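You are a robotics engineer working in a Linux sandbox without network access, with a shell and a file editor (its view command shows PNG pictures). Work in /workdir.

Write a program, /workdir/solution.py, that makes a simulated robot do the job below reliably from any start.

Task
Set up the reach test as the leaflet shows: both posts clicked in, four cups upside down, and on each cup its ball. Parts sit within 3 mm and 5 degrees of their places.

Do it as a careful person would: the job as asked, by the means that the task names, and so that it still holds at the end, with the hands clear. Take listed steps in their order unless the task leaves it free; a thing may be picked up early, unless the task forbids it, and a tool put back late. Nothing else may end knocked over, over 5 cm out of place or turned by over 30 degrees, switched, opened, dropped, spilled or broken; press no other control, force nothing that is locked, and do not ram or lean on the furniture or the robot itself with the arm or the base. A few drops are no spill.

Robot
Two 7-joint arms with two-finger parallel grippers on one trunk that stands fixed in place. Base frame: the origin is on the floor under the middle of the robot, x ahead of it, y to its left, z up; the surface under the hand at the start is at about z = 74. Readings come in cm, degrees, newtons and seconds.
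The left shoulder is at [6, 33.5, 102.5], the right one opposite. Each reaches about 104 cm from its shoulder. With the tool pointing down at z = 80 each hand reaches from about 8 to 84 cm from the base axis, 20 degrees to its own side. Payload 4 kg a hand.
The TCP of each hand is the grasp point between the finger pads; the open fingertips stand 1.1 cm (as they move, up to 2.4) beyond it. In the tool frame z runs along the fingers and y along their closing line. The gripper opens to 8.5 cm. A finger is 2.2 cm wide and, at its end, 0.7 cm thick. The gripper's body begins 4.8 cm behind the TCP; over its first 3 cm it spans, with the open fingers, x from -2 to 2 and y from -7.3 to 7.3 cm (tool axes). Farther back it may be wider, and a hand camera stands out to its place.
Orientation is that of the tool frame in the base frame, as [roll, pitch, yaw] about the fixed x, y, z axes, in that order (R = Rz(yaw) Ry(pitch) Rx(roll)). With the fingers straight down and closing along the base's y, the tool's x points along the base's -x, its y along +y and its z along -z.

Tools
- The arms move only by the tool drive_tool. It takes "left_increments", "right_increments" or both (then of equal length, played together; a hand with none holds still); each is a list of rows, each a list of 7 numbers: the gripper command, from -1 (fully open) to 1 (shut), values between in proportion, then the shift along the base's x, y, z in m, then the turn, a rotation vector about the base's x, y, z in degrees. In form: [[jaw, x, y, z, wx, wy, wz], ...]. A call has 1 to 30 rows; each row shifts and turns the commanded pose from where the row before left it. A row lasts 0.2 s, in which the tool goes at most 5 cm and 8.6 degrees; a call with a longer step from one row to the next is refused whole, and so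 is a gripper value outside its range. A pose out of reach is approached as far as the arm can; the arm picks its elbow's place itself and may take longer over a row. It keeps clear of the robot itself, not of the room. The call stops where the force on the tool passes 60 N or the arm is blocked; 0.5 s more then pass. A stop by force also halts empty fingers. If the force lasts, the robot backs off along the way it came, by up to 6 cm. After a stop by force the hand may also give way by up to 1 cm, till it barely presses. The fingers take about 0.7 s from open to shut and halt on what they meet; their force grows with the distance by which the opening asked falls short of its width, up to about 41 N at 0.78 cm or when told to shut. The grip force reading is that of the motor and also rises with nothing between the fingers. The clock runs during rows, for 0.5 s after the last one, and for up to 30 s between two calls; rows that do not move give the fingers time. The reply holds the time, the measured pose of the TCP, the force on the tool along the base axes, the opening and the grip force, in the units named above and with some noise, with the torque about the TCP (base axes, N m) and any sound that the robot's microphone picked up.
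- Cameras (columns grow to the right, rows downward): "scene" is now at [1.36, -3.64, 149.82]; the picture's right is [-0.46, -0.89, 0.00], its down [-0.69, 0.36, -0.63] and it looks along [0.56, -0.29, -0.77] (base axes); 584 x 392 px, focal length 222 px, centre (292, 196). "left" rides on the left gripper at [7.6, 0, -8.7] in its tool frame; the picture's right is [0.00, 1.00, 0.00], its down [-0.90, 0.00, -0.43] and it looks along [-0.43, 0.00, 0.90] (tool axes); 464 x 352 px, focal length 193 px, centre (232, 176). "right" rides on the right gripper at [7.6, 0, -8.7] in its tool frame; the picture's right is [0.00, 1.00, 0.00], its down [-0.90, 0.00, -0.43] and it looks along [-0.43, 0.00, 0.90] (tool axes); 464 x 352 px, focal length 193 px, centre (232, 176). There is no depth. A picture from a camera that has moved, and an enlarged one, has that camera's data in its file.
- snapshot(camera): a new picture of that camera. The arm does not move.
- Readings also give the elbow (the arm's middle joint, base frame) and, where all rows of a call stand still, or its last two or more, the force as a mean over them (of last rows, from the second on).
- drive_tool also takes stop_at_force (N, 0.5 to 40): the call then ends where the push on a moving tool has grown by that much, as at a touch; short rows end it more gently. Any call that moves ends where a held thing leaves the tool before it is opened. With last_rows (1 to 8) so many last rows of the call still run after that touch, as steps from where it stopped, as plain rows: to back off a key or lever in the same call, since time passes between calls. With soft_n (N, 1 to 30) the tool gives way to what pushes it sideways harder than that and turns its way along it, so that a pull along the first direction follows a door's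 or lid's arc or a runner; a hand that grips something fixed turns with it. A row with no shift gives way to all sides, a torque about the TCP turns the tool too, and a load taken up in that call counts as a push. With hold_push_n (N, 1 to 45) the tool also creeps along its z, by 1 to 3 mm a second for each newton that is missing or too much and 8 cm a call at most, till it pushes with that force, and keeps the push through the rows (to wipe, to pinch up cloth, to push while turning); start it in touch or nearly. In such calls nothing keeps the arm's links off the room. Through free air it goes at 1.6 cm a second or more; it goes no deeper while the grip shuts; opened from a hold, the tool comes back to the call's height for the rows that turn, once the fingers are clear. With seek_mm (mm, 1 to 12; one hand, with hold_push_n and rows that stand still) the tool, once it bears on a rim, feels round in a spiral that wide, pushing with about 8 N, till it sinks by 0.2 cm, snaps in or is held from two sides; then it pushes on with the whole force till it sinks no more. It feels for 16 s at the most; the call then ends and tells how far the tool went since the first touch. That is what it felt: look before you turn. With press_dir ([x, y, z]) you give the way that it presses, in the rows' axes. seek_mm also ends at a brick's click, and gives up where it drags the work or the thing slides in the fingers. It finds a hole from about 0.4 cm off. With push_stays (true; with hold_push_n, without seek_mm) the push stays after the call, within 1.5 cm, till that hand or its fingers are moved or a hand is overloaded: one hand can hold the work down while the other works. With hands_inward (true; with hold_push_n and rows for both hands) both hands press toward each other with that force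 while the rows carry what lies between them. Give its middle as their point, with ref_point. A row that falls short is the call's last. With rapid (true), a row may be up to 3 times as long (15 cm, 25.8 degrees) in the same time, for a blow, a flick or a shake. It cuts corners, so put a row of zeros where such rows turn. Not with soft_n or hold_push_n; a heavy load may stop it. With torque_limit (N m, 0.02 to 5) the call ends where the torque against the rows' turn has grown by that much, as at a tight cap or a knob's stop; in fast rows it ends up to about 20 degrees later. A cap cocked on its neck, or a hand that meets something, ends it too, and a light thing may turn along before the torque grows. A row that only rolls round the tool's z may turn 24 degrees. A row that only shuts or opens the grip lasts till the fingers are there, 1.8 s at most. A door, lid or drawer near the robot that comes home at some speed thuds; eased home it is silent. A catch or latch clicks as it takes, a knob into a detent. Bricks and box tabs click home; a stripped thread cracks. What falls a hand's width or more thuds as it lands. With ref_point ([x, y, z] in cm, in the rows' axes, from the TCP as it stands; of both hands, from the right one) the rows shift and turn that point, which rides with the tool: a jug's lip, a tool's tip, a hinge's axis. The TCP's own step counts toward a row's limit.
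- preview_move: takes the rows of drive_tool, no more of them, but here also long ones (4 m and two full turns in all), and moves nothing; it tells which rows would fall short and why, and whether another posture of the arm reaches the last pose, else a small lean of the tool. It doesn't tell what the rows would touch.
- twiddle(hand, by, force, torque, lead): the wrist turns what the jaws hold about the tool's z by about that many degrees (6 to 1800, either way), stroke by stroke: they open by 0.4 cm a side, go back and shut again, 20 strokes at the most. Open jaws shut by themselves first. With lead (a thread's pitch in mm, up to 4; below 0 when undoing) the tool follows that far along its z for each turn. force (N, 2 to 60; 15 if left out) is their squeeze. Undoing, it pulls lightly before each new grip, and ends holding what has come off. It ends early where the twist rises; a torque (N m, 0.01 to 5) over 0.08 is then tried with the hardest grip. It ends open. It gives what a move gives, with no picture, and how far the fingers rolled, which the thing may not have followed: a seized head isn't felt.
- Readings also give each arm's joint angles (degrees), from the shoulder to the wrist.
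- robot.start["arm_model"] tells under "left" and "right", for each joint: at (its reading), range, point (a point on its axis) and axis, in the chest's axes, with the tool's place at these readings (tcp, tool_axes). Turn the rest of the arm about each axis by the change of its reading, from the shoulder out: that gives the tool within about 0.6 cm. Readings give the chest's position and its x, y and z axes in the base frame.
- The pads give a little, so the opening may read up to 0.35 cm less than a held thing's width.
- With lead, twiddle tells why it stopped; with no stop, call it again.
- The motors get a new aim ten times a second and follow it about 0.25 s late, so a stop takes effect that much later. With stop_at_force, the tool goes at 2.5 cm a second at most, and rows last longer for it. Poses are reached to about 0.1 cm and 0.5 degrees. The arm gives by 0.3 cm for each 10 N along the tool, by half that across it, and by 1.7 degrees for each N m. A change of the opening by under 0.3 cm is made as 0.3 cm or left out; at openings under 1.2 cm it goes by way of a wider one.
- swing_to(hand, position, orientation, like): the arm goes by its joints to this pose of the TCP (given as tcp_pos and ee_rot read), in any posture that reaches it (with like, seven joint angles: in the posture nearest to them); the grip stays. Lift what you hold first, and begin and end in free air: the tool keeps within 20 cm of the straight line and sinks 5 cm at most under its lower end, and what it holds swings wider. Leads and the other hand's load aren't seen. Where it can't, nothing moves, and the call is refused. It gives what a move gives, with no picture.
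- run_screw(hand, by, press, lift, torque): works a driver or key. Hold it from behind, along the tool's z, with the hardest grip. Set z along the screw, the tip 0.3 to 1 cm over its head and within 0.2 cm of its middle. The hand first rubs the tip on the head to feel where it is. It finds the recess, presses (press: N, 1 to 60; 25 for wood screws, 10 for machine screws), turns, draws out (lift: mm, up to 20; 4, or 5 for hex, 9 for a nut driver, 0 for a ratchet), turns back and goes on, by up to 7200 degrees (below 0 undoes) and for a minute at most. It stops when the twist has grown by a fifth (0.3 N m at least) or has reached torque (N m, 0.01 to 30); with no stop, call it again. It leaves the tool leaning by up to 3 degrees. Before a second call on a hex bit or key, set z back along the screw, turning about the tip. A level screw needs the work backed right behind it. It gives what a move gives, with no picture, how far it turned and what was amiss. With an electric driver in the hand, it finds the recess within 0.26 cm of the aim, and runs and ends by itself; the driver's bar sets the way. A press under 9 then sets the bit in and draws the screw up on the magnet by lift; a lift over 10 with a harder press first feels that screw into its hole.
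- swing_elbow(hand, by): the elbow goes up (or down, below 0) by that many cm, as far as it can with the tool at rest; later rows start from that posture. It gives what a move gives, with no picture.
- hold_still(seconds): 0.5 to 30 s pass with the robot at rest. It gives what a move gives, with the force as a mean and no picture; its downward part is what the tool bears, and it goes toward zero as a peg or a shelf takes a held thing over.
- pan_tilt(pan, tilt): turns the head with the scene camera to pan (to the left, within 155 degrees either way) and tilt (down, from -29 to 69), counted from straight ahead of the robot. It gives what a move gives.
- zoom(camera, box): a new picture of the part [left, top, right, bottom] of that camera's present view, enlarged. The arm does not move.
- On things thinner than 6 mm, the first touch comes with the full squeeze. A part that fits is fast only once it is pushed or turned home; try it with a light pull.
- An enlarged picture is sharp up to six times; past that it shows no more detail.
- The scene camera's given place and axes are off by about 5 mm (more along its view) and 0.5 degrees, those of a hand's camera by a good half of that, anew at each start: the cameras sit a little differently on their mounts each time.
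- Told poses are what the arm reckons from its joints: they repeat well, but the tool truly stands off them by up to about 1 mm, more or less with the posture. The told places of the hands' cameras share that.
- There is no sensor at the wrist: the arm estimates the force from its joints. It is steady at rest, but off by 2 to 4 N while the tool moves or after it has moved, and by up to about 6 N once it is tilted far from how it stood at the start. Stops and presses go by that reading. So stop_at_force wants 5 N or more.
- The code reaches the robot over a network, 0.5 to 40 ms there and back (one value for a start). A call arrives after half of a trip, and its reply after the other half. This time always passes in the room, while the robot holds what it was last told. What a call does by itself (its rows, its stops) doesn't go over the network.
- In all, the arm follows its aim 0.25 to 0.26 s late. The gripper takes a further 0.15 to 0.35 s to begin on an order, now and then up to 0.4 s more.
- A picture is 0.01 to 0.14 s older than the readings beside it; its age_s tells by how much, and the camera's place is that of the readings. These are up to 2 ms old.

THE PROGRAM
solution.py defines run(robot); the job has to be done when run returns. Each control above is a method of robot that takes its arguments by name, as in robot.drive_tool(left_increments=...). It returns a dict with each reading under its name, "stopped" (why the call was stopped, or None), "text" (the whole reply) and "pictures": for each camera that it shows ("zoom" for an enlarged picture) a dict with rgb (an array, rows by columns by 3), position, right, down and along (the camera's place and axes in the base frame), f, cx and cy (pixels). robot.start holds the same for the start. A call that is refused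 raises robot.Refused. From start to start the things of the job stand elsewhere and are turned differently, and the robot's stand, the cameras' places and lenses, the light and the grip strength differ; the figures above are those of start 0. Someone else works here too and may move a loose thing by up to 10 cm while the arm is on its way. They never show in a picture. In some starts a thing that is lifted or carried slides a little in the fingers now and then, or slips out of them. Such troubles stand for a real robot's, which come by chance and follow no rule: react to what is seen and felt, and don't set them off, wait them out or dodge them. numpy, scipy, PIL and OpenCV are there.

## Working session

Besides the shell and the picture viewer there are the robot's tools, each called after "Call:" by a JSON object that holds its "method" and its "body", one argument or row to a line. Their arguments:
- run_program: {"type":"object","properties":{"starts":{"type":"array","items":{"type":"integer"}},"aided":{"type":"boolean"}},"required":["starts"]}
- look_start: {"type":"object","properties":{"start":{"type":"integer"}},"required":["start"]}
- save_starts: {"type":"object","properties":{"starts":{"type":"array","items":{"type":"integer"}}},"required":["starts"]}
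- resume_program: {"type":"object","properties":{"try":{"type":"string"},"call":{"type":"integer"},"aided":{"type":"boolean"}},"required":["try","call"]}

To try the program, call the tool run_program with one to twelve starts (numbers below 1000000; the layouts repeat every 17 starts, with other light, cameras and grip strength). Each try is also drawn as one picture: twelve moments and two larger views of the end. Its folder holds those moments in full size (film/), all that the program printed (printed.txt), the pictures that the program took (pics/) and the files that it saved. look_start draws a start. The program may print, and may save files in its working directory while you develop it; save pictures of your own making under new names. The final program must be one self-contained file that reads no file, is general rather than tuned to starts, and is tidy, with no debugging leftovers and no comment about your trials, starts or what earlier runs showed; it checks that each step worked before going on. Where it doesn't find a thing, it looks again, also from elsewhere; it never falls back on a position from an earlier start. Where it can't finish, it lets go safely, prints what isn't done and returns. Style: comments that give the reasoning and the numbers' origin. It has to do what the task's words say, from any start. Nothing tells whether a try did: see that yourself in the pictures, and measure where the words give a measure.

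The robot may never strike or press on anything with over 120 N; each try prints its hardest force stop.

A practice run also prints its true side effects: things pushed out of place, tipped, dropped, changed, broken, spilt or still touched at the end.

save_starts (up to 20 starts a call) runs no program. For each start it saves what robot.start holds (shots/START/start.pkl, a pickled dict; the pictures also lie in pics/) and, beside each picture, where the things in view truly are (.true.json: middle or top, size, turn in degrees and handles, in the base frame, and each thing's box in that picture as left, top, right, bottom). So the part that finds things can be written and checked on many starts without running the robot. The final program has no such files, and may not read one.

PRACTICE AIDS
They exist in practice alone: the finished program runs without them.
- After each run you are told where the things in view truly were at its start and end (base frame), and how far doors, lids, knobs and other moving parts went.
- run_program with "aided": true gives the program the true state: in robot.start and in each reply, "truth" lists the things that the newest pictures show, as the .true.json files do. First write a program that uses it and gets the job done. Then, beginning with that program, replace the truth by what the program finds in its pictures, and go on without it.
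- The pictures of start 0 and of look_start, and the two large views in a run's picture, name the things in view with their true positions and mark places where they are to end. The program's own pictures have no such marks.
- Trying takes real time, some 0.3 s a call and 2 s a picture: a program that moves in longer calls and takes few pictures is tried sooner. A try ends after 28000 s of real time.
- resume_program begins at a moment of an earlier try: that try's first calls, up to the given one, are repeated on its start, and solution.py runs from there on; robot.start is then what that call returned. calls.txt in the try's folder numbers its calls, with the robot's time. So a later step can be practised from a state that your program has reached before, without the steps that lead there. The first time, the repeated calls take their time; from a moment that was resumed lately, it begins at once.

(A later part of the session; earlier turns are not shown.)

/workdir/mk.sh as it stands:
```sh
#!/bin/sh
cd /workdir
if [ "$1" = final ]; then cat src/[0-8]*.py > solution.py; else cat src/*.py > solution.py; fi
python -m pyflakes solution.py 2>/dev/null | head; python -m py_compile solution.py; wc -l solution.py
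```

Call:
{"method": "run_program", "body": {
  "starts": [312,313,314,315,316,317,318,319,320,321,322,323],
  "aided": false
}}

```text
start 312: the program ran to its end; ended at 511 s after 317 calls; force stops 0; side effects: none; picture: runs/061_start312/film.png
truly, at the start (base frame, cm): target cup middle [48.9, 6.3, 76.2], turned 89.0 degrees; target ball middle [46.1, -42.0, 76.0], turned -109.0 degrees; target cup middle [57.4, 13.0, 76.2], turned 103.0 degrees; target ball middle [66.0, -25.2, 76.0], turned 42.0 degrees; target cup middle [69.6, -4.1, 76.2], turned 88.0 degrees; target ball middle [59.7, -39.3, 76.0], turned 72.0 degrees; target cup middle [45.2, 16.7, 76.2], turned 74.0 degrees; target ball middle [43.0, -12.8, 76.0], turned 18.0 degrees; short post middle [70.5, -16.9, 76.6], turned 56.0 degrees; tall post middle [70.0, 8.1, 75.9], turned 135.0 degrees; gripper finger middle [49.1, 29.0, 75.8], turned -90.0 degrees; gripper finger middle [53.9, 29.0, 75.8], turned -90.0 degrees; finger stand middle [51.5, 29.5, 74.7], turned -90.0 degrees; joint pin middle [48.9, 38.5, 74.8], turned -90.0 degrees; ball holder middle [59.0, -30.5, 74.5], turned -90.0 degrees; joint pin middle [48.9, 43.5, 74.8], turned -90.0 degrees
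truly, at the end (base frame, cm): target cup middle [52.7, -3.2, 77.4], turned 134.0 degrees; target ball middle [52.8, -3.2, 81.6], turned -80.0 degrees; target cup middle [59.4, -8.5, 81.8], turned 121.0 degrees; target ball middle [59.4, -8.4, 86.0], turned 70.0 degrees; target cup middle [52.9, -13.6, 77.4], turned 92.0 degrees; target ball middle [52.9, -13.6, 81.6], turned 85.0 degrees; target cup middle [59.4, -18.7, 85.2], turned 68.0 degrees; target ball middle [59.3, -18.8, 89.4], turned 17.0 degrees; short post middle [59.4, -8.4, 77.8], turned 90.0 degrees; tall post middle [59.4, -18.8, 79.5], turned 90.0 degrees; gripper finger middle [53.9, 29.0, 75.8], turned -90.0 degrees; gripper finger middle [49.1, 29.0, 75.8], turned -90.0 degrees; joint pin middle [48.9, 38.5, 74.8], turned -90.0 degrees; finger stand middle [51.5, 29.5, 74.7], turned -90.0 degrees; ball holder middle [59.0, -30.5, 74.5], turned -90.0 degrees; joint pin middle [48.9, 43.5, 74.8], turned -90.0 degrees
The reach test is set up.

start 313: the program ran to its end; ended at 542 s after 394 calls; force stops 0; side effects: none; picture: runs/061_start313/film.png
truly, at the start (base frame, cm): target cup middle [40.2, 3.6, 76.2], turned 91.0 degrees; target ball middle [53.8, -24.1, 76.0], turned -7.0 degrees; target cup middle [68.1, 10.7, 76.2], turned 95.0 degrees; target ball middle [37.5, -30.3, 76.0], turned 56.0 degrees; target cup middle [59.4, 10.7, 76.2], turned 77.0 degrees; target ball middle [52.6, -38.8, 76.0], turned -86.0 degrees; target cup middle [46.0, 11.6, 76.2], turned 112.0 degrees; target ball middle [69.3, -41.0, 76.0], turned -128.0 degrees; short post middle [64.8, -6.1, 76.6], turned -34.0 degrees; tall post middle [69.8, -20.4, 75.9], turned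 77.0 degrees; ball holder middle [59.0, -30.5, 74.5], turned -90.0 degrees; gripper finger middle [49.1, 29.0, 75.8], turned -90.0 degrees; gripper finger middle [53.9, 29.0, 75.8], turned -90.0 degrees; finger stand middle [51.5, 29.5, 74.7], turned -90.0 degrees; joint pin middle [48.9, 38.5, 74.8], turned -90.0 degrees; joint pin middle [48.9, 43.5, 74.8], turned -90.0 degrees
truly, at the end (base frame, cm): target cup middle [52.8, -3.3, 77.4], turned 111.0 degrees; target ball middle [52.9, -3.2, 81.6], turned 9.0 degrees; target cup middle [59.4, -8.4, 81.8], turned 74.0 degrees; target ball middle [59.4, -8.4, 86.0], turned 92.0 degrees; target cup middle [52.9, -13.6, 77.4], turned 56.0 degrees; target ball middle [52.8, -13.6, 81.6], turned -75.0 degrees; target cup middle [59.3, -18.8, 85.2], turned 163.0 degrees; target ball middle [59.5, -18.8, 89.4], turned -125.0 degrees; short post middle [59.4, -8.4, 77.8], turned -90.0 degrees; tall post middle [59.4, -18.8, 79.5], turned -180.0 degrees; gripper finger middle [53.9, 29.0, 75.8], turned -90.0 degrees; gripper finger middle [49.1, 29.0, 75.8], turned -90.0 degrees; joint pin middle [48.9, 38.5, 74.8], turned -90.0 degrees; finger stand middle [51.5, 29.5, 74.7], turned -90.0 degrees; ball holder middle [59.0, -30.5, 74.5], turned -90.0 degrees; joint pin middle [48.9, 43.5, 74.8], turned -90.0 degrees
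Tall post: it doesn't settle on its seat.
Purple cup: the right hand ended 0.1 cm short (stopped in row 3 (right hand): the held thing left the tool; the commanded pose is now the measured one).
The reach test is set up.

start 314: the program ran to its end; ended at 520 s after 335 calls; force stops 0; side effects: none; picture: runs/061_start314/film.png
truly, at the start (base frame, cm): target cup middle [47.1, -5.6, 76.2], turned 64.0 degrees; target ball middle [74.9, 1.0, 76.0], turned -83.0 degrees; target cup middle [74.4, 9.5, 76.2], turned 124.0 degrees; target ball middle [69.3, -28.7, 76.0], turned -178.0 degrees; target cup middle [55.5, -0.2, 76.2], turned 85.0 degrees; target ball middle [47.1, -16.1, 76.0], turned 90.0 degrees; target cup middle [57.8, 12.0, 76.2], turned 124.0 degrees; target ball middle [38.5, -22.3, 76.0], turned -171.0 degrees; short post middle [69.3, -11.6, 76.6], turned -169.0 degrees; tall post middle [68.4, -46.0, 75.9], turned -48.0 degrees; gripper finger middle [54.1, 24.0, 75.8], turned -90.0 degrees; gripper finger middle [58.9, 24.0, 75.8], turned -90.0 degrees; finger stand middle [56.5, 24.5, 74.7], turned -90.0 degrees; ball holder middle [64.0, -35.5, 74.5], turned -90.0 degrees; joint pin middle [53.9, 33.5, 74.8], turned -90.0 degrees; gripper palm middle [73.5, 22.7, 76.3], turned -90.0 degrees
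truly, at the end (base frame, cm): target cup middle [57.7, -8.3, 77.4], turned 79.0 degrees; target ball middle [57.9, -8.2, 81.6], turned -113.0 degrees; target cup middle [64.4, -13.5, 81.8], turned 87.0 degrees; target ball middle [64.5, -13.5, 86.0], turned -166.0 degrees; target cup middle [57.9, -18.7, 77.4], turned 81.0 degrees; target ball middle [57.8, -18.7, 81.6], turned 140.0 degrees; target cup middle [64.5, -23.6, 85.2], turned 104.0 degrees; target ball middle [64.5, -23.8, 89.4], turned -137.0 degrees; short post middle [64.4, -13.4, 77.8], turned -179.0 degrees; tall post middle [64.4, -23.8, 79.5], turned -180.0 degrees; gripper finger middle [54.1, 24.0, 75.8], turned -90.0 degrees; joint pin middle [53.9, 33.5, 74.8], turned -90.0 degrees; joint pin middle [53.9, 38.5, 74.8], turned -90.0 degrees; gripper finger middle [58.9, 24.0, 75.8], turned -90.0 degrees; small servo middle [53.0, 43.5, 75.2], turned -90.0 degrees; finger stand middle [56.5, 24.5, 74.7], turned -90.0 degrees
The reach test is set up.

start 315: the program ran to its end; ended at 466 s after 300 calls; force stops 0; side effects: none; picture: runs/061_start315/film.png
truly, at the start (base frame, cm): target cup middle [41.0, -1.4, 76.2], turned 75.0 degrees; target ball middle [52.3, -23.8, 76.0], turned -57.0 degrees; target cup middle [61.3, 13.3, 76.2], turned 83.0 degrees; target ball middle [57.8, -37.3, 76.0], turned 107.0 degrees; target cup middle [60.0, 5.8, 76.2], turned 93.0 degrees; target ball middle [29.8, -13.6, 76.0], turned -59.0 degrees; target cup middle [44.1, 10.0, 76.2], turned 123.0 degrees; target ball middle [50.2, -40.7, 76.0], turned 171.0 degrees; short post middle [64.5, -2.5, 76.6], turned 142.0 degrees; tall post middle [67.8, -20.9, 75.9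], turned 40.0 degrees; gripper finger middle [49.1, 29.0, 75.8], turned -90.0 degrees; gripper finger middle [53.9, 29.0, 75.8], turned -90.0 degrees; finger stand middle [51.5, 29.5, 74.7], turned -90.0 degrees; ball holder middle [59.0, -30.5, 74.5], turned -90.0 degrees; joint pin middle [48.9, 38.5, 74.8], turned -90.0 degrees; gripper palm middle [68.5, 27.7, 76.3], turned -90.0 degrees
truly, at the end (base frame, cm): target cup middle [52.8, -3.2, 77.4], turned 111.0 degrees; target ball middle [52.8, -3.2, 81.6], turned -14.0 degrees; target cup middle [59.4, -8.2, 81.8], turned 77.0 degrees; target ball middle [59.5, -8.3, 86.0], turned 118.0 degrees; target cup middle [52.9, -13.6, 77.4], turned 75.0 degrees; target ball middle [53.0, -13.6, 81.6], turned -106.0 degrees; target cup middle [59.4, -18.8, 85.2], turned 92.0 degrees; target ball middle [59.4, -18.8, 89.4], turned -171.0 degrees; short post middle [59.4, -8.4, 77.8], turned 90.0 degrees; tall post middle [59.4, -18.8, 79.5], turned 90.0 degrees; gripper finger middle [53.9, 29.0, 75.8], turned -90.0 degrees; gripper finger middle [49.1, 29.0, 75.8], turned -90.0 degrees; joint pin middle [48.9, 38.5, 74.8], turned -90.0 degrees; finger stand middle [51.5, 29.5, 74.7], turned -90.0 degrees; ball holder middle [59.0, -30.5, 74.5], turned -90.0 degrees; joint pin middle [48.9, 43.5, 74.8], turned -90.0 degrees
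The reach test is set up.

start 316: the program ran to its end; ended at 532 s after 332 calls; force stops 0; side effects: none; picture: runs/061_start316/film.png
truly, at the start (base frame, cm): target cup middle [43.6, 5.7, 76.2], turned 111.0 degrees; target ball middle [68.9, -19.3, 76.0], turned -99.0 degrees; target cup middle [62.2, 13.8, 76.2], turned 78.0 degrees; target ball middle [68.9, -42.1, 76.0], turned -115.0 degrees; target cup middle [69.2, 4.7, 76.2], turned 116.0 degrees; target ball middle [53.5, -23.8, 76.0], turned 173.0 degrees; target cup middle [53.6, 4.4, 76.2], turned 89.0 degrees; target ball middle [43.0, -8.4, 76.0], turned -118.0 degrees; short post middle [67.5, -4.7, 76.6], turned 47.0 degrees; tall post middle [35.6, -16.4, 75.9], turned 89.0 degrees; ball holder middle [59.0, -30.5, 74.5], turned -90.0 degrees; gripper finger middle [49.1, 29.0, 75.8], turned -90.0 degrees; gripper finger middle [53.9, 29.0, 75.8], turned -90.0 degrees; finger stand middle [51.5, 29.5, 74.7], turned -90.0 degrees; joint pin middle [48.9, 38.5, 74.8], turned -90.0 degrees; gripper palm middle [68.5, 27.7, 76.3], turned -90.0 degrees
truly, at the end (base frame, cm): target cup middle [52.7, -3.3, 77.4], turned 133.0 degrees; target ball middle [52.7, -3.2, 81.6], turned -54.0 degrees; target cup middle [59.4, -8.4, 81.8], turned 43.0 degrees; target ball middle [59.4, -8.4, 86.0], turned -121.0 degrees; target cup middle [52.9, -13.6, 77.4], turned 93.0 degrees; target ball middle [52.8, -13.7, 81.6], turned -172.0 degrees; target cup middle [59.4, -18.8, 85.2], turned 70.0 degrees; target ball middle [59.5, -18.8, 89.4], turned -146.0 degrees; short post middle [59.4, -8.4, 77.8], turned 0.0 degrees; tall post middle [59.4, -18.8, 79.5],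 turned 90.0 degrees; gripper finger middle [53.9, 29.0, 75.8], turned -90.0 degrees; gripper finger middle [49.1, 29.0, 75.8], turned -90.0 degrees; joint pin middle [48.9, 38.5, 74.8], turned -90.0 degrees; finger stand middle [51.5, 29.5, 74.7], turned -90.0 degrees; ball holder middle [59.0, -30.5, 74.5], turned -90.0 degrees; joint pin middle [48.9, 43.5, 74.8], turned -90.0 degrees
Yellow cup: the left hand ended 0.1 cm short (stopped in row 3 (left hand): the held thing left the tool; the commanded pose is now the measured one).
The reach test is set up.

start 317: the program ran to its end; ended at 583 s after 366 calls; force stops 0; side effects: none; picture: runs/061_start317/film.png
truly, at the start (base frame, cm): target cup middle [51.7, 5.6, 76.2], turned 83.0 degrees; target ball middle [71.3, -9.8, 76.0], turned -35.0 degrees; target cup middle [71.1, 12.7, 76.2], turned 76.0 degrees; target ball middle [52.4, -40.6, 76.0], turned -118.0 degrees; target cup middle [61.5, 6.0, 76.2], turned 93.0 degrees; target ball middle [43.5, -19.5, 76.0], turned -1.0 degrees; target cup middle [43.5, 13.4, 76.2], turned 110.0 degrees; target ball middle [35.9, -11.5, 76.0], turned 33.0 degrees; short post middle [40.5, -2.2, 76.6], turned 41.0 degrees; tall post middle [72.4, -40.2, 75.9], turned 65.0 degrees; ball holder middle [59.0, -30.5, 74.5], turned -90.0 degrees; gripper finger middle [49.1, 28.9, 75.8], turned -90.0 degrees; gripper finger middle [53.9, 28.9, 75.8], turned -90.0 degrees; finger stand middle [51.5, 29.5, 74.7], turned -90.0 degrees; joint pin middle [49.0, 38.5, 74.8], turned -90.0 degrees; gripper palm middle [68.5, 27.6, 76.3], turned -90.0 degrees
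truly, at the end (base frame, cm): target cup middle [52.9, -3.3, 77.4], turned 38.0 degrees; target ball middle [52.7, -3.2, 81.6], turned 43.0 degrees; target cup middle [59.3, -8.5, 81.8], turned 42.0 degrees; target ball middle [59.4, -8.3, 86.0], turned -94.0 degrees; target cup middle [52.8, -13.6, 77.4], turned 60.0 degrees; target ball middle [52.9, -13.6, 81.6], turned 87.0 degrees; target cup middle [59.4, -18.7, 85.2], turned 87.0 degrees; target ball middle [59.4, -18.8, 89.4], turned 115.0 degrees; short post middle [59.4, -8.4, 77.8], turned 179.0 degrees; tall post middle [59.4, -18.8, 79.5], turned 90.0 degrees; gripper finger middle [53.9, 28.9, 75.8], turned -90.0 degrees; gripper finger middle [49.1, 28.9, 75.8], turned -90.0 degrees; joint pin middle [49.0, 38.5, 74.8], turned -90.0 degrees; finger stand middle [51.5, 29.5, 74.7], turned -90.0 degrees; ball holder middle [59.0, -30.5, 74.5], turned -90.0 degrees; joint pin middle [49.0, 43.5, 74.8], turned -90.0 degrees
Yellow cup: the left hand ended 0.1 cm short (stopped in row 3 (left hand): the held thing left the tool; the commanded pose is now the measured one).
Red cup: the left hand ended 0.1 cm short (stopped in row 2 (left hand): the held thing left the tool; the commanded pose is now the measured one).
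Red cup: the left arm's swing was stopped: stopped (left hand): the held thing left the tool; the commanded pose is now the measured one.
The reach test is set up.

start 318: the program ran to its end; ended at 523 s after 339 calls; force stops 0; side effects: none; picture: runs/061_start318/film.png
truly, at the start (base frame, cm): target cup middle [49.0, -8.5, 76.2], turned 124.0 degrees; target ball middle [52.4, -25.8, 76.0], turned 23.0 degrees; target cup middle [66.4, 7.9, 76.2], turned 89.0 degrees; target ball middle [45.6, -33.5, 76.0], turned 144.0 degrees; target cup middle [70.5, 0.9, 76.2], turned 81.0 degrees; target ball middle [79.2, -4.9, 76.0], turned -76.0 degrees; target cup middle [49.3, 8.6, 76.2], turned 70.0 degrees; target ball middle [46.7, -17.7, 76.0], turned -63.0 degrees; short post middle [76.5, -25.9, 76.6], turned -71.0 degrees; tall post middle [81.0, 3.2, 75.9], turned -175.0 degrees; gripper finger middle [59.1, 23.9, 75.8], turned -90.0 degrees; gripper finger middle [63.9, 23.9, 75.8], turned -90.0 degrees; finger stand middle [61.5, 24.5, 74.7], turned -90.0 degrees; joint pin middle [59.0, 33.5, 74.8], turned -90.0 degrees; joint pin middle [59.0, 38.5, 74.8], turned -90.0 degrees; ball holder middle [69.0, -35.5, 74.5], turned -90.0 degrees
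truly, at the end (base frame, cm): target cup middle [62.8, -8.3, 77.4], turned 146.0 degrees; target ball middle [62.8, -8.2, 81.6], turned 40.0 degrees; target cup middle [69.5, -13.4, 81.8], turned 52.0 degrees; target ball middle [69.3, -13.5, 86.0], turned -114.0 degrees; target cup middle [62.8, -18.6, 77.4], turned 64.0 degrees; target ball middle [62.8, -18.6, 81.6], turned -79.0 degrees; target cup middle [69.4, -23.7, 85.2], turned 7.0 degrees; target ball middle [69.3, -23.8, 89.4], turned -135.0 degrees; short post middle [69.4, -13.4, 77.8], turned -89.0 degrees; tall post middle [69.4, -23.8, 79.5], turned 178.0 degrees; gripper finger middle [59.1, 23.9, 75.8], turned -90.0 degrees; joint pin middle [59.0, 33.5, 74.8], turned -90.0 degrees; joint pin middle [59.0, 38.5, 74.8], turned -90.0 degrees; small servo middle [58.0, 43.5, 75.2], turned -90.0 degrees; gripper finger middle [63.9, 23.9, 75.8], turned -90.0 degrees; finger stand middle [61.5, 24.5, 74.7], turned -90.0 degrees
The reach test is set up.

start 319: the program ran to its end; ended at 625 s after 401 calls; force stops 0; side effects: none; picture: runs/061_start319/film.png
truly, at the start (base frame, cm): target cup middle [48.0, -5.1, 76.2], turned 60.0 degrees; target ball middle [58.0, -29.9, 76.0], turned 163.0 degrees; target cup middle [75.5, 8.7, 76.2], turned 111.0 degrees; target ball middle [47.1, -23.1, 76.0], turned -60.0 degrees; target cup middle [62.9, 3.7, 76.2], turned 95.0 degrees; target ball middle [77.8, -22.5, 76.0], turned -154.0 degrees; target cup middle [63.2, 11.9, 76.2], turned 103.0 degrees; target ball middle [49.0, -13.0, 76.0], turned -138.0 degrees; short post middle [74.0, -3.8, 76.6], turned -121.0 degrees; tall post middle [71.2, -22.1, 75.9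], turned -76.0 degrees; gripper finger middle [54.1, 24.0, 75.8], turned -90.0 degrees; gripper finger middle [58.9, 24.0, 75.8], turned -90.0 degrees; finger stand middle [56.5, 24.5, 74.7], turned -90.0 degrees; joint pin middle [53.9, 33.5, 74.8], turned -90.0 degrees; joint pin middle [53.9, 38.5, 74.8], turned -90.0 degrees; gripper palm middle [73.5, 22.7, 76.3], turned -90.0 degrees
truly, at the end (base frame, cm): target cup middle [57.8, -8.2, 77.4], turned 78.0 degrees; target ball middle [57.8, -8.2, 81.6], turned -166.0 degrees; target cup middle [64.4, -13.3, 81.8], turned 92.0 degrees; target ball middle [64.3, -13.3, 86.0], turned -20.0 degrees; target cup middle [57.9, -18.6, 77.4], turned 80.0 degrees; target ball middle [57.8, -18.6, 81.6], turned -141.0 degrees; target cup middle [64.4, -23.8, 85.2], turned 85.0 degrees; target ball middle [64.4, -23.7, 89.4], turned -151.0 degrees; short post middle [64.4, -13.4, 77.8], turned 179.0 degrees; tall post middle [64.4, -23.8, 79.5], turned 90.0 degrees; gripper finger middle [54.1, 24.0, 75.8], turned -90.0 degrees; joint pin middle [53.9, 33.5, 74.8], turned -90.0 degrees; joint pin middle [53.9, 38.5, 74.8], turned -90.0 degrees; gripper finger middle [58.9, 24.0, 75.8], turned -90.0 degrees; small servo middle [53.0, 43.5, 75.2], turned -90.0 degrees; finger stand middle [56.5, 24.5, 74.7], turned -90.0 degrees
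Tall post: the right arm's swing was stopped: stopped (right hand): the held thing left the tool; the commanded pose is now the measured one.
Tall post: it doesn't settle on its seat.
The reach test is set up.

start 320: the program ran to its end; ended at 556 s after 346 calls; force stops 0; side effects: none; picture: runs/061_start320/film.png
truly, at the start (base frame, cm): target cup middle [47.3, 6.3, 76.2], turned 110.0 degrees; target ball middle [60.1, -39.5, 76.0], turned 120.0 degrees; target cup middle [60.7, 15.2, 76.2], turned 92.0 degrees; target ball middle [35.3, -25.7, 76.0], turned 111.0 degrees; target cup middle [63.4, 4.8, 76.2], turned 84.0 degrees; target ball middle [72.1, -43.3, 76.0], turned -92.0 degrees; target cup middle [38.1, 9.9, 76.2], turned 66.0 degrees; target ball middle [70.6, -14.8, 76.0], turned 47.0 degrees; short post middle [70.9, -5.2, 76.6], turned -175.0 degrees; tall post middle [44.5, -2.3, 75.9], turned 166.0 degrees; gripper finger middle [53.9, 28.9, 75.8], turned -90.0 degrees; gripper finger middle [49.1, 28.9, 75.8], turned -90.0 degrees; finger stand middle [51.5, 29.5, 74.7], turned -90.0 degrees; joint pin middle [49.0, 38.5, 74.8], turned -90.0 degrees; gripper palm middle [68.5, 27.6, 76.3], turned -90.0 degrees; joint pin middle [49.0, 43.5, 74.8], turned -90.0 degrees
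truly, at the end (base frame, cm): target cup middle [52.8, -3.3, 77.4], turned 137.0 degrees; target ball middle [52.9, -3.2, 81.6], turned 151.0 degrees; target cup middle [59.4, -8.5, 81.8], turned 86.0 degrees; target ball middle [59.4, -8.4, 86.0], turned 144.0 degrees; target cup middle [52.8, -13.6, 77.4], turned 72.0 degrees; target ball middle [52.9, -13.7, 81.6], turned -105.0 degrees; target cup middle [59.3, -18.9, 85.2], turned 11.0 degrees; target ball middle [59.3, -18.8, 89.4], turned 48.0 degrees; short post middle [59.4, -8.4, 77.8], turned -179.0 degrees; tall post middle [59.4, -18.8, 79.5], turned 90.0 degrees; gripper finger middle [53.9, 28.9, 75.8], turned -90.0 degrees; gripper finger middle [49.1, 28.9, 75.8], turned -90.0 degrees; joint pin middle [49.0, 38.5, 74.8], turned -90.0 degrees; finger stand middle [51.5, 29.5, 74.7], turned -90.0 degrees; ball holder middle [59.0, -30.5, 74.5], turned -90.0 degrees; joint pin middle [49.0, 43.5, 74.8], turned -90.0 degrees
The reach test is set up.

start 321: the program ran to its end; ended at 428 s after 299 calls; force stops 0; side effects: none; picture: runs/061_start321/film.png
truly, at the start (base frame, cm): target cup middle [57.6, -0.5, 76.2], turned 90.0 degrees; target ball middle [72.5, -26.8, 76.0], turned -150.0 degrees; target cup middle [66.9, 13.5, 76.2], turned 52.0 degrees; target ball middle [47.3, -24.8, 76.0], turned -111.0 degrees; target cup middle [71.0, 1.3, 76.2], turned 109.0 degrees; target ball middle [47.7, -45.7, 76.0], turned 46.0 degrees; target cup middle [53.1, 12.3, 76.2], turned 105.0 degrees; target ball middle [64.0, -46.3, 76.0], turned -32.0 degrees; short post middle [71.0, -17.7, 76.6], turned -8.0 degrees; tall post middle [49.3, -7.3, 75.9], turned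 90.0 degrees; gripper finger middle [54.1, 24.0, 75.8], turned -90.0 degrees; gripper finger middle [58.9, 24.0, 75.8], turned -90.0 degrees; finger stand middle [56.5, 24.5, 74.7], turned -90.0 degrees; joint pin middle [53.9, 33.5, 74.8], turned -90.0 degrees; joint pin middle [53.9, 38.5, 74.8], turned -90.0 degrees; ball holder middle [64.0, -35.5, 74.5], turned -90.0 degrees
truly, at the end (base frame, cm): target cup middle [57.8, -8.1, 77.4], turned 84.0 degrees; target ball middle [57.8, -8.3, 81.6], turned -85.0 degrees; target cup middle [64.4, -13.4, 81.8], turned 62.0 degrees; target ball middle [64.3, -13.4, 86.0], turned -113.0 degrees; target cup middle [57.9, -18.5, 77.4], turned 90.0 degrees; target ball middle [57.9, -18.6, 81.6], turned 47.0 degrees; target cup middle [64.5, -23.8, 85.2], turned 113.0 degrees; target ball middle [64.4, -23.8, 89.4], turned -13.0 degrees; short post middle [64.4, -13.4, 77.8], turned -1.0 degrees; tall post middle [64.4, -23.8, 79.5], turned 90.0 degrees; gripper finger middle [54.1, 24.0, 75.8], turned -90.0 degrees; joint pin middle [53.9, 33.5, 74.8], turned -90.0 degrees; joint pin middle [53.9, 38.5, 74.8], turned -90.0 degrees; gripper finger middle [58.9, 24.0, 75.8], turned -90.0 degrees; small servo middle [53.0, 43.5, 75.2], turned -90.0 degrees; finger stand middle [56.5, 24.5, 74.7], turned -90.0 degrees
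The reach test is set up.

start 322: the program ran to its end; ended at 488 s after 316 calls; force stops 0; side effects: none; picture: runs/061_start322/film.png
truly, at the start (base frame, cm): target cup middle [50.5, 7.2, 76.2], turned 85.0 degrees; target ball middle [38.5, -25.2, 76.0], turned -95.0 degrees; target cup middle [73.0, 14.1, 76.2], turned 84.0 degrees; target ball middle [57.1, -23.8, 76.0], turned -74.0 degrees; target cup middle [62.5, 9.2, 76.2], turned 120.0 degrees; target ball middle [68.1, -12.2, 76.0], turned -45.0 degrees; target cup middle [41.8, 8.3, 76.2], turned 62.0 degrees; target ball middle [42.5, -39.9, 76.0], turned 94.0 degrees; short post middle [70.9, -2.7, 76.6], turned -132.0 degrees; tall post middle [45.5, -3.1, 75.9], turned -114.0 degrees; ball holder middle [59.0, -30.5, 74.5], turned -90.0 degrees; gripper finger middle [49.1, 29.0, 75.8], turned -90.0 degrees; gripper finger middle [53.9, 29.0, 75.8], turned -90.0 degrees; finger stand middle [51.5, 29.5, 74.7], turned -90.0 degrees; joint pin middle [48.9, 38.5, 74.8], turned -90.0 degrees; gripper palm middle [68.5, 27.7, 76.3], turned -90.0 degrees
truly, at the end (base frame, cm): target cup middle [52.8, -3.3, 77.4], turned 99.0 degrees; target ball middle [52.8, -3.2, 81.6], turned -80.0 degrees; target cup middle [59.5, -8.3, 81.8], turned 48.0 degrees; target ball middle [59.4, -8.4, 86.0], turned 10.0 degrees; target cup middle [52.8, -13.6, 77.4], turned 84.0 degrees; target ball middle [52.8, -13.6, 81.6], turned -75.0 degrees; target cup middle [59.5, -18.8, 85.2], turned 16.0 degrees; target ball middle [59.4, -18.7, 89.4], turned 89.0 degrees; short post middle [59.4, -8.4, 77.8], turned 180.0 degrees; tall post middle [59.4, -18.8, 79.5], turned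 90.0 degrees; gripper finger middle [53.9, 29.0, 75.8], turned -90.0 degrees; gripper finger middle [49.1, 29.0, 75.8], turned -90.0 degrees; joint pin middle [48.9, 38.5, 74.8], turned -90.0 degrees; finger stand middle [51.5, 29.5, 74.7], turned -90.0 degrees; ball holder middle [59.0, -30.5, 74.5], turned -90.0 degrees; joint pin middle [48.9, 43.5, 74.8], turned -90.0 degrees
The reach test is set up.

start 323: the program ran to its end; ended at 615 s after 382 calls; force stops 0; side effects: none; picture: runs/061_start323/film.png
truly, at the start (base frame, cm): target cup middle [47.7, 6.0, 76.2], turned 93.0 degrees; target ball middle [38.7, -18.4, 76.0], turned -66.0 degrees; target cup middle [68.5, 3.7, 76.2], turned 121.0 degrees; target ball middle [69.6, -24.4, 76.0], turned 69.0 degrees; target cup middle [60.4, 5.0, 76.2], turned 103.0 degrees; target ball middle [54.4, -23.8, 76.0], turned -176.0 degrees; target cup middle [36.0, 1.9, 76.2], turned 92.0 degrees; target ball middle [64.5, -40.6, 76.0], turned 0.0 degrees; short post middle [37.4, -7.3, 76.6], turned 106.0 degrees; tall post middle [67.0, -14.5, 75.9], turned 140.0 degrees; gripper finger middle [49.1, 29.0, 75.8], turned -90.0 degrees; gripper finger middle [53.9, 29.0, 75.8], turned -90.0 degrees; finger stand middle [51.5, 29.5, 74.7], turned -90.0 degrees; joint pin middle [48.9, 38.5, 74.8], turned -90.0 degrees; ball holder middle [59.0, -30.5, 74.5], turned -90.0 degrees; gripper palm middle [68.5, 27.7, 76.3], turned -90.0 degrees
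truly, at the end (base frame, cm): target cup middle [52.8, -3.2, 77.4], turned 105.0 degrees; target ball middle [53.0, -3.2, 81.6], turned -46.0 degrees; target cup middle [59.3, -8.4, 81.8], turned 110.0 degrees; target ball middle [59.3, -8.4, 86.0], turned 133.0 degrees; target cup middle [52.8, -13.6, 77.4], turned 92.0 degrees; target ball middle [52.8, -13.6, 81.6], turned -162.0 degrees; target cup middle [59.4, -18.7, 85.2], turned 35.0 degrees; target ball middle [59.4, -18.7, 89.4], turned 4.0 degrees; short post middle [59.4, -8.4, 77.8], turned -90.0 degrees; tall post middle [59.4, -18.8, 79.5], turned 90.0 degrees; gripper finger middle [53.9, 29.0, 75.8], turned -90.0 degrees; gripper finger middle [49.1, 29.0, 75.8], turned -90.0 degrees; joint pin middle [48.9, 38.5, 74.8], turned -90.0 degrees; finger stand middle [51.5, 29.5, 74.7], turned -90.0 degrees; ball holder middle [59.0, -30.5, 74.5], turned -90.0 degrees; joint pin middle [48.9, 43.5, 74.8], turned -90.0 degrees
The black cup isn't seen in its place.
Black cup: it isn't seen in the hand.
The reach test is set up.
```

```bash
cd /workdir && for s in 313 319; do echo "== $s"; awk '{printf "%s:%s ", $1, substr($4,1,2)}' runs/061_start$s/calls.txt | cut -c1-1500; echo; done; ls runs/061_start313/pics | grep png | sed -n 14,60p | tr '\n' ' '
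```

```text
== 313
1:pa 2:sn 3:sw 4:sw 5:sn 6:zo 7:sw 8:zo 9:sw 10:zo 11:sw 12:zo 13:sw 14:zo 15:sw 16:sw 17:zo 18:sw 19:zo 20:sw 21:zo 22:sw 23:zo 24:sw 25:zo 26:sn 27:zo 28:dr 29:sw 30:zo 31:dr 32:dr 33:zo 34:dr 35:dr 36:sw 37:sw 38:sw 39:sw 40:dr 41:zo 42:zo 43:dr 44:zo 45:zo 46:dr 47:dr 48:dr 49:dr 50:zo 51:zo 52:dr 53:zo 54:zo 55:dr 56:dr 57:dr 58:zo 59:zo 60:dr 61:zo 62:zo 63:dr 64:dr 65:dr 66:zo 67:zo 68:dr 69:zo 70:zo 71:dr 72:dr 73:dr 74:zo 75:zo 76:dr 77:zo 78:zo 79:dr 80:dr 81:dr 82:zo 83:zo 84:dr 85:dr 86:dr 87:zo 88:zo 89:dr 90:dr 91:zo 92:zo 93:dr 94:dr 95:dr 96:dr 97:zo 98:zo 99:dr 100:dr 101:dr 102:sw 103:sw 104:sw 105:sw 106:dr 107:dr 108:dr 109:dr 110:dr 111:dr 112:sw 113:sw 114:sw 115:sw 116:zo 117:dr 118:sw 119:sw 120:sw 121:zo 122:dr 123:dr 124:dr 125:zo 126:dr 127:dr 128:sw 129:sw 130:sw 131:dr 132:zo 133:zo 134:dr 135:dr 136:dr 137:zo 138:zo 139:dr 140:dr 141:dr 142:dr 143:dr 144:sw 145:sw 146:zo 147:zo 148:dr 149:sw 150:zo 151:dr 152:dr 153:zo 154:dr 155:dr 156:sw 157:dr 158:dr 159:zo 160:dr 161:dr 162:dr 163:zo 164:dr 165:dr 166:dr 167:dr 168:dr 169:dr 170:sw 171:zo 172:zo 173:dr 174:sw 175:zo 176:dr 177:dr 178:dr 179:zo 180:dr 181:dr 182:dr 183:sw 184:dr 185:zo 186:dr 187:dr 188:zo 189:dr 190:dr 191:sw 192:zo 193:zo 194:dr 195:sw 196:sw 197:zo 198:dr 199:dr 200:zo 201:dr 202:dr 203:dr 204:sw 205:sw 206:sw 207:sw 208:dr 209:zo 210:sw 211:dr 212:zo 213:dr 214:dr 215:zo 216:dr 217:dr 218:sw 219:sw 220:sw 221:sw 222:zo 223:zo 224:dr 225:sw 226:sw 227:zo 228:dr 229:dr 230:z

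== 319
1:pa 2:sn 3:sw 4:sw 5:sn 6:zo 7:sw 8:zo 9:sw 10:zo 11:sw 12:zo 13:sw 14:zo 15:sw 16:sw 17:sw 18:zo 19:sw 20:zo 21:sw 22:zo 23:sw 24:zo 25:sw 26:zo 27:sn 28:zo 29:dr 30:sw 31:zo 32:dr 33:dr 34:zo 35:dr 36:dr 37:sw 38:sw 39:dr 40:dr 41:dr 42:sw 43:zo 44:dr 45:sw 46:zo 47:dr 48:dr 49:zo 50:dr 51:dr 52:sw 53:sw 54:sw 55:sw 56:dr 57:dr 58:zo 59:zo 60:dr 61:zo 62:zo 63:dr 64:dr 65:dr 66:zo 67:zo 68:dr 69:dr 70:dr 71:zo 72:zo 73:sw 74:sw 75:dr 76:zo 77:zo 78:dr 79:dr 80:dr 81:zo 82:zo 83:dr 84:zo 85:zo 86:dr 87:dr 88:dr 89:zo 90:zo 91:dr 92:zo 93:zo 94:dr 95:dr 96:dr 97:dr 98:dr 99:zo 100:zo 101:dr 102:dr 103:zo 104:zo 105:dr 106:dr 107:dr 108:zo 109:zo 110:dr 111:zo 112:zo 113:dr 114:dr 115:dr 116:sw 117:sw 118:sw 119:dr 120:dr 121:dr 122:dr 123:dr 124:dr 125:sw 126:sw 127:sw 128:sw 129:zo 130:dr 131:sw 132:sw 133:sw 134:sw 135:zo 136:dr 137:dr 138:zo 139:dr 140:dr 141:sw 142:sw 143:sw 144:sw 145:sw 146:dr 147:zo 148:zo 149:dr 150:dr 151:dr 152:zo 153:zo 154:dr 155:dr 156:dr 157:dr 158:dr 159:sw 160:sw 161:zo 162:zo 163:dr 164:sw 165:zo 166:dr 167:dr 168:zo 169:dr 170:dr 171:sw 172:dr 173:zo 174:dr 175:dr 176:dr 177:zo 178:dr 179:dr 180:dr 181:dr 182:dr 183:dr 184:sw 185:zo 186:zo 187:dr 188:sw 189:sw 190:sw 191:sw 192:zo 193:dr 194:dr 195:zo 196:dr 197:dr 198:dr 199:sw 200:dr 201:zo 202:dr 203:dr 204:zo 205:dr 206:dr 207:sw 208:sw 209:sw 210:sw 211:zo 212:zo 213:dr 214:sw 215:sw 216:sw 217:sw 218:zo 219:dr 220:dr 221:zo 222:dr 223:dr 224:dr 225:sw 226:sw 227:dr 228:dr 229:dr 230:z

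030_zoom.png 032_zoom.png 034_scene.png 035_zoom.png 039_zoom.png 042_zoom.png 052_zoom.png 053_zoom.png 055_zoom.png 056_zoom.png 062_zoom.png 063_zoom.png 065_zoom.png 066_zoom.png 071_zoom.png 072_zoom.png 074_zoom.png 075_zoom.png 079_zoom.png 080_zoom.png 083_zoom.png 084_zoom.png 088_zoom.png 089_zoom.png 091_zoom.png 092_zoom.png 097_zoom.png 098_zoom.png 102_zoom.png 103_zoom.png 107_zoom.png 108_zoom.png 113_zoom.png 114_zoom.png 138_zoom.png 144_zoom.png 149_zoom.png 157_zoom.png 158_zoom.png 162_zoom.png 163_zoom.png 172_zoom.png 173_zoom.png 177_zoom.png 180_zoom.png 187_zoom.png 191_zoom.png 
```

View /workdir/runs/061_start317/film.png

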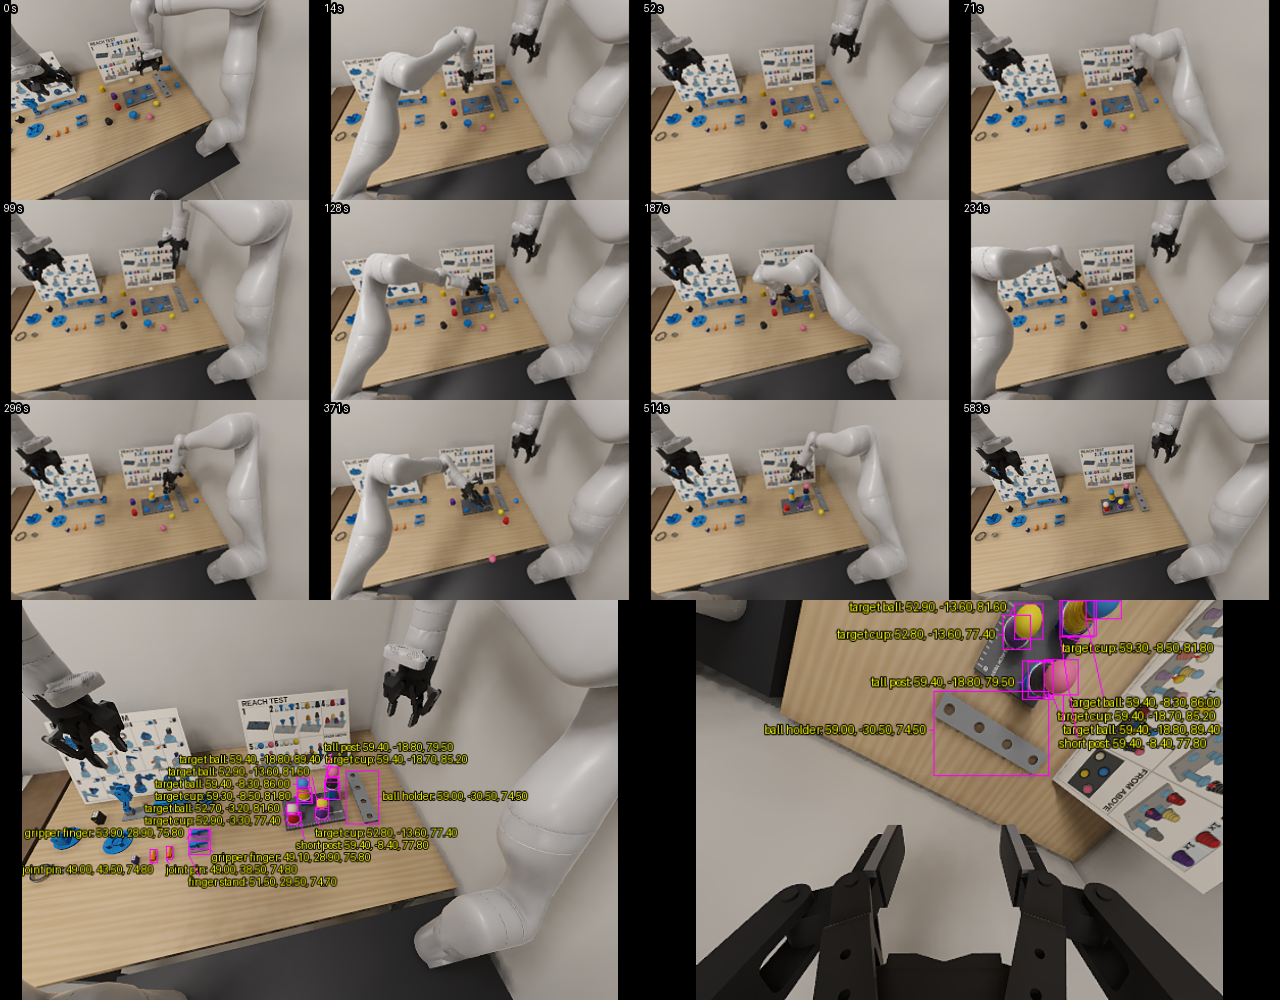

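```bash
cd /workdir && python - <<'EOF'
import cv2, numpy as np
def row(run,ns): return np.hstack([cv2.resize(cv2.imread(f'/workdir/runs/{run}/pics/{n}_zoom.png'),(348,264)) for n in ns])
cv2.imwrite('/workdir/v/a.png',np.vstack([row('061_start313',('042','052','055','056')),row('061_start313',('062','063','071','079')),row('061_start313',('088','097','157','162'))]))
EOF
./mk.sh
```

```text
1848 solution.py
```

View /workdir/v/a.png

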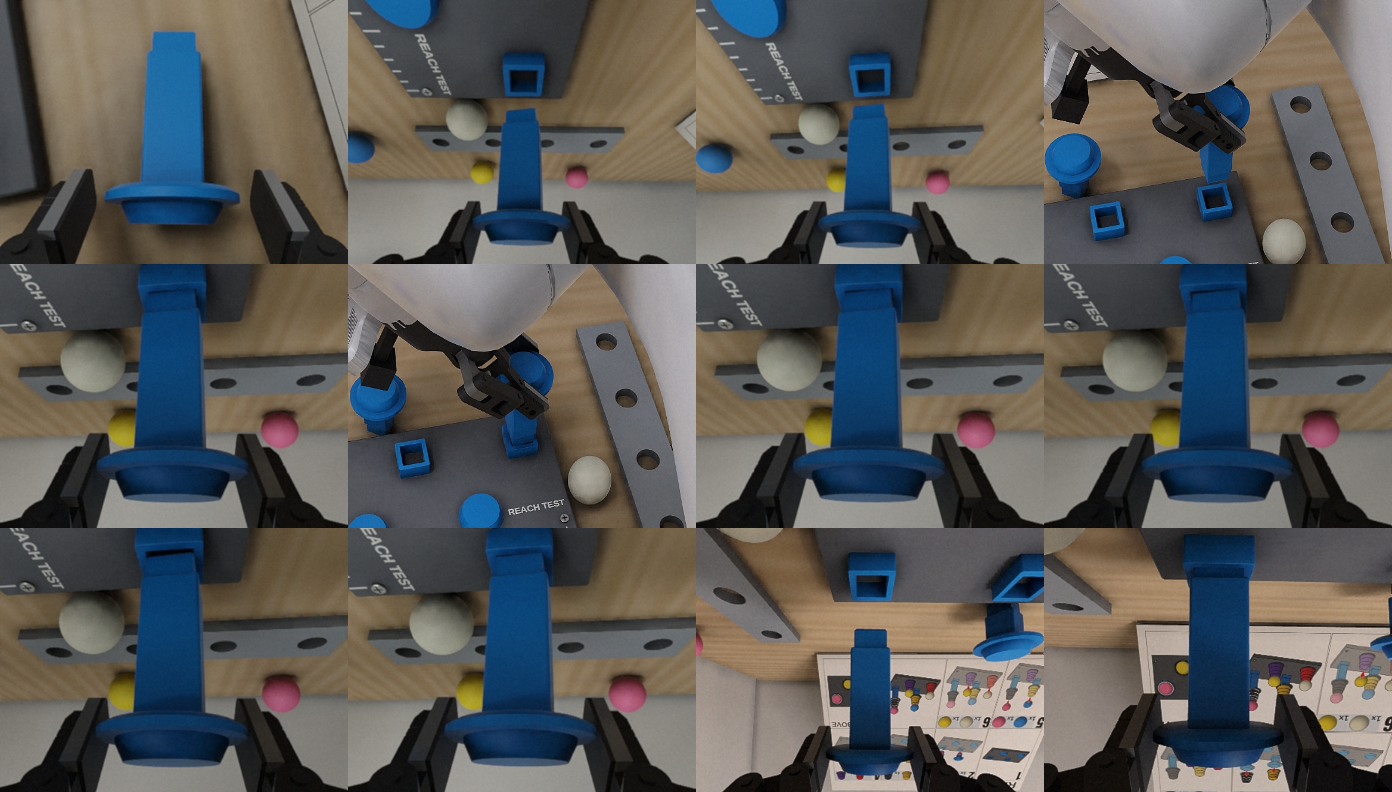

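Call:
{"method": "run_program", "body": {
  "starts": [313,319,323],
  "aided": false
}}

```text
start 313: the program ran to its end; ended at 581 s after 368 calls; force stops 0; side effects: none; picture: runs/062_start313/film.png
truly, at the start (base frame, cm): target cup middle [40.2, 3.6, 76.2], turned 91.0 degrees; target ball middle [53.8, -24.1, 76.0], turned -7.0 degrees; target cup middle [68.1, 10.7, 76.2], turned 95.0 degrees; target ball middle [37.5, -30.3, 76.0], turned 56.0 degrees; target cup middle [59.4, 10.7, 76.2], turned 77.0 degrees; target ball middle [52.6, -38.8, 76.0], turned -86.0 degrees; target cup middle [46.0, 11.6, 76.2], turned 112.0 degrees; target ball middle [69.3, -41.0, 76.0], turned -128.0 degrees; short post middle [64.8, -6.1, 76.6], turned -34.0 degrees; tall post middle [69.8, -20.4, 75.9], turned 77.0 degrees; ball holder middle [59.0, -30.5, 74.5], turned -90.0 degrees; gripper finger middle [49.1, 29.0, 75.8], turned -90.0 degrees; gripper finger middle [53.9, 29.0, 75.8], turned -90.0 degrees; finger stand middle [51.5, 29.5, 74.7], turned -90.0 degrees; joint pin middle [48.9, 38.5, 74.8], turned -90.0 degrees; joint pin middle [48.9, 43.5, 74.8], turned -90.0 degrees
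truly, at the end (base frame, cm): target cup middle [52.8, -3.1, 77.4], turned 108.0 degrees; target ball middle [52.8, -3.1, 81.6], turned 24.0 degrees; target cup middle [59.4, -8.4, 81.8], turned 73.0 degrees; target ball middle [59.4, -8.3, 86.0], turned 33.0 degrees; target cup middle [52.9, -13.6, 77.4], turned 44.0 degrees; target ball middle [52.9, -13.7, 81.6], turned -75.0 degrees; target cup middle [59.3, -18.8, 85.2], turned 107.0 degrees; target ball middle [59.4, -18.8, 89.4], turned -114.0 degrees; short post middle [59.4, -8.4, 77.8], turned -90.0 degrees; tall post middle [59.4, -18.8, 79.5], turned 90.0 degrees; gripper finger middle [53.9, 29.0, 75.8], turned -90.0 degrees; gripper finger middle [49.1, 29.0, 75.8], turned -90.0 degrees; joint pin middle [48.9, 38.5, 74.8], turned -90.0 degrees; finger stand middle [51.5, 29.5, 74.7], turned -90.0 degrees; ball holder middle [59.0, -30.5, 74.5], turned -90.0 degrees; joint pin middle [48.9, 43.5, 74.8], turned -90.0 degrees

start 319: the program ran to its end; ended at 548 s after 335 calls; force stops 0; side effects: none; picture: runs/062_start319/film.png
truly, at the start (base frame, cm): target cup middle [48.0, -5.1, 76.2], turned 60.0 degrees; target ball middle [58.0, -29.9, 76.0], turned 163.0 degrees; target cup middle [75.5, 8.7, 76.2], turned 111.0 degrees; target ball middle [47.1, -23.1, 76.0], turned -60.0 degrees; target cup middle [62.9, 3.7, 76.2], turned 95.0 degrees; target ball middle [77.8, -22.5, 76.0], turned -154.0 degrees; target cup middle [63.2, 11.9, 76.2], turned 103.0 degrees; target ball middle [49.0, -13.0, 76.0], turned -138.0 degrees; short post middle [74.0, -3.8, 76.6], turned -121.0 degrees; tall post middle [71.2, -22.1, 75.9], turned -76.0 degrees; gripper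 finger middle [54.1, 24.0, 75.8], turned -90.0 degrees; gripper finger middle [58.9, 24.0, 75.8], turned -90.0 degrees; finger stand middle [56.5, 24.5, 74.7], turned -90.0 degrees; joint pin middle [53.9, 33.5, 74.8], turned -90.0 degrees; joint pin middle [53.9, 38.5, 74.8], turned -90.0 degrees; gripper palm middle [73.5, 22.7, 76.3], turned -90.0 degrees
truly, at the end (base frame, cm): target cup middle [57.8, -8.3, 77.4], turned 85.0 degrees; target ball middle [57.8, -8.2, 81.6], turned 179.0 degrees; target cup middle [64.5, -13.5, 81.8], turned 94.0 degrees; target ball middle [64.5, -13.5, 86.0], turned -80.0 degrees; target cup middle [57.9, -18.6, 77.4], turned 74.0 degrees; target ball middle [57.8, -18.6, 81.6], turned -142.0 degrees; target cup middle [64.4, -23.9, 85.2], turned 82.0 degrees; target ball middle [64.4, -23.7, 89.4], turned -166.0 degrees; short post middle [64.4, -13.4, 77.8], turned 179.0 degrees; tall post middle [64.4, -23.8, 79.5], turned 90.0 degrees; gripper finger middle [54.1, 24.0, 75.8], turned -90.0 degrees; joint pin middle [53.9, 33.5, 74.8], turned -90.0 degrees; joint pin middle [53.9, 38.5, 74.8], turned -90.0 degrees; gripper finger middle [58.9, 24.0, 75.8], turned -90.0 degrees; small servo middle [53.0, 43.5, 75.2], turned -90.0 degrees; finger stand middle [56.5, 24.5, 74.7], turned -90.0 degrees

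start 323: the program ran to its end; ended at 531 s after 326 calls; force stops 0; side effects: none; picture: runs/062_start323/film.png
truly, at the start (base frame, cm): target cup middle [47.7, 6.0, 76.2], turned 93.0 degrees; target ball middle [38.7, -18.4, 76.0], turned -66.0 degrees; target cup middle [68.5, 3.7, 76.2], turned 121.0 degrees; target ball middle [69.6, -24.4, 76.0], turned 69.0 degrees; target cup middle [60.4, 5.0, 76.2], turned 103.0 degrees; target ball middle [54.4, -23.8, 76.0], turned -176.0 degrees; target cup middle [36.0, 1.9, 76.2], turned 92.0 degrees; target ball middle [64.5, -40.6, 76.0], turned 0.0 degrees; short post middle [37.4, -7.3, 76.6], turned 106.0 degrees; tall post middle [67.0, -14.5, 75.9], turned 140.0 degrees; gripper finger middle [49.1, 29.0, 75.8], turned -90.0 degrees; gripper finger middle [53.9, 29.0, 75.8], turned -90.0 degrees; finger stand middle [51.5, 29.5, 74.7], turned -90.0 degrees; joint pin middle [48.9, 38.5, 74.8], turned -90.0 degrees; ball holder middle [59.0, -30.5, 74.5], turned -90.0 degrees; gripper palm middle [68.5, 27.7, 76.3], turned -90.0 degrees
truly, at the end (base frame, cm): target cup middle [52.8, -3.2, 77.4], turned 104.0 degrees; target ball middle [52.8, -3.2, 81.6], turned -106.0 degrees; target cup middle [59.4, -8.4, 81.8], turned 112.0 degrees; target ball middle [59.4, -8.4, 86.0], turned 104.0 degrees; target cup middle [52.7, -13.6, 77.4], turned 91.0 degrees; target ball middle [52.9, -13.5, 81.6], turned -86.0 degrees; target cup middle [59.4, -18.7, 85.2], turned 45.0 degrees; target ball middle [59.3, -18.8, 89.4], turned 10.0 degrees; short post middle [59.4, -8.4, 77.8], turned -91.0 degrees; tall post middle [59.4, -18.8, 79.5], turned 90.0 degrees; gripper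 finger middle [53.9, 29.0, 75.8], turned -90.0 degrees; gripper finger middle [49.1, 29.0, 75.8], turned -90.0 degrees; joint pin middle [48.9, 38.5, 74.8], turned -90.0 degrees; finger stand middle [51.5, 29.5, 74.7], turned -90.0 degrees; ball holder middle [59.0, -30.5, 74.5], turned -90.0 degrees; joint pin middle [48.9, 43.5, 74.8], turned -90.0 degrees
```

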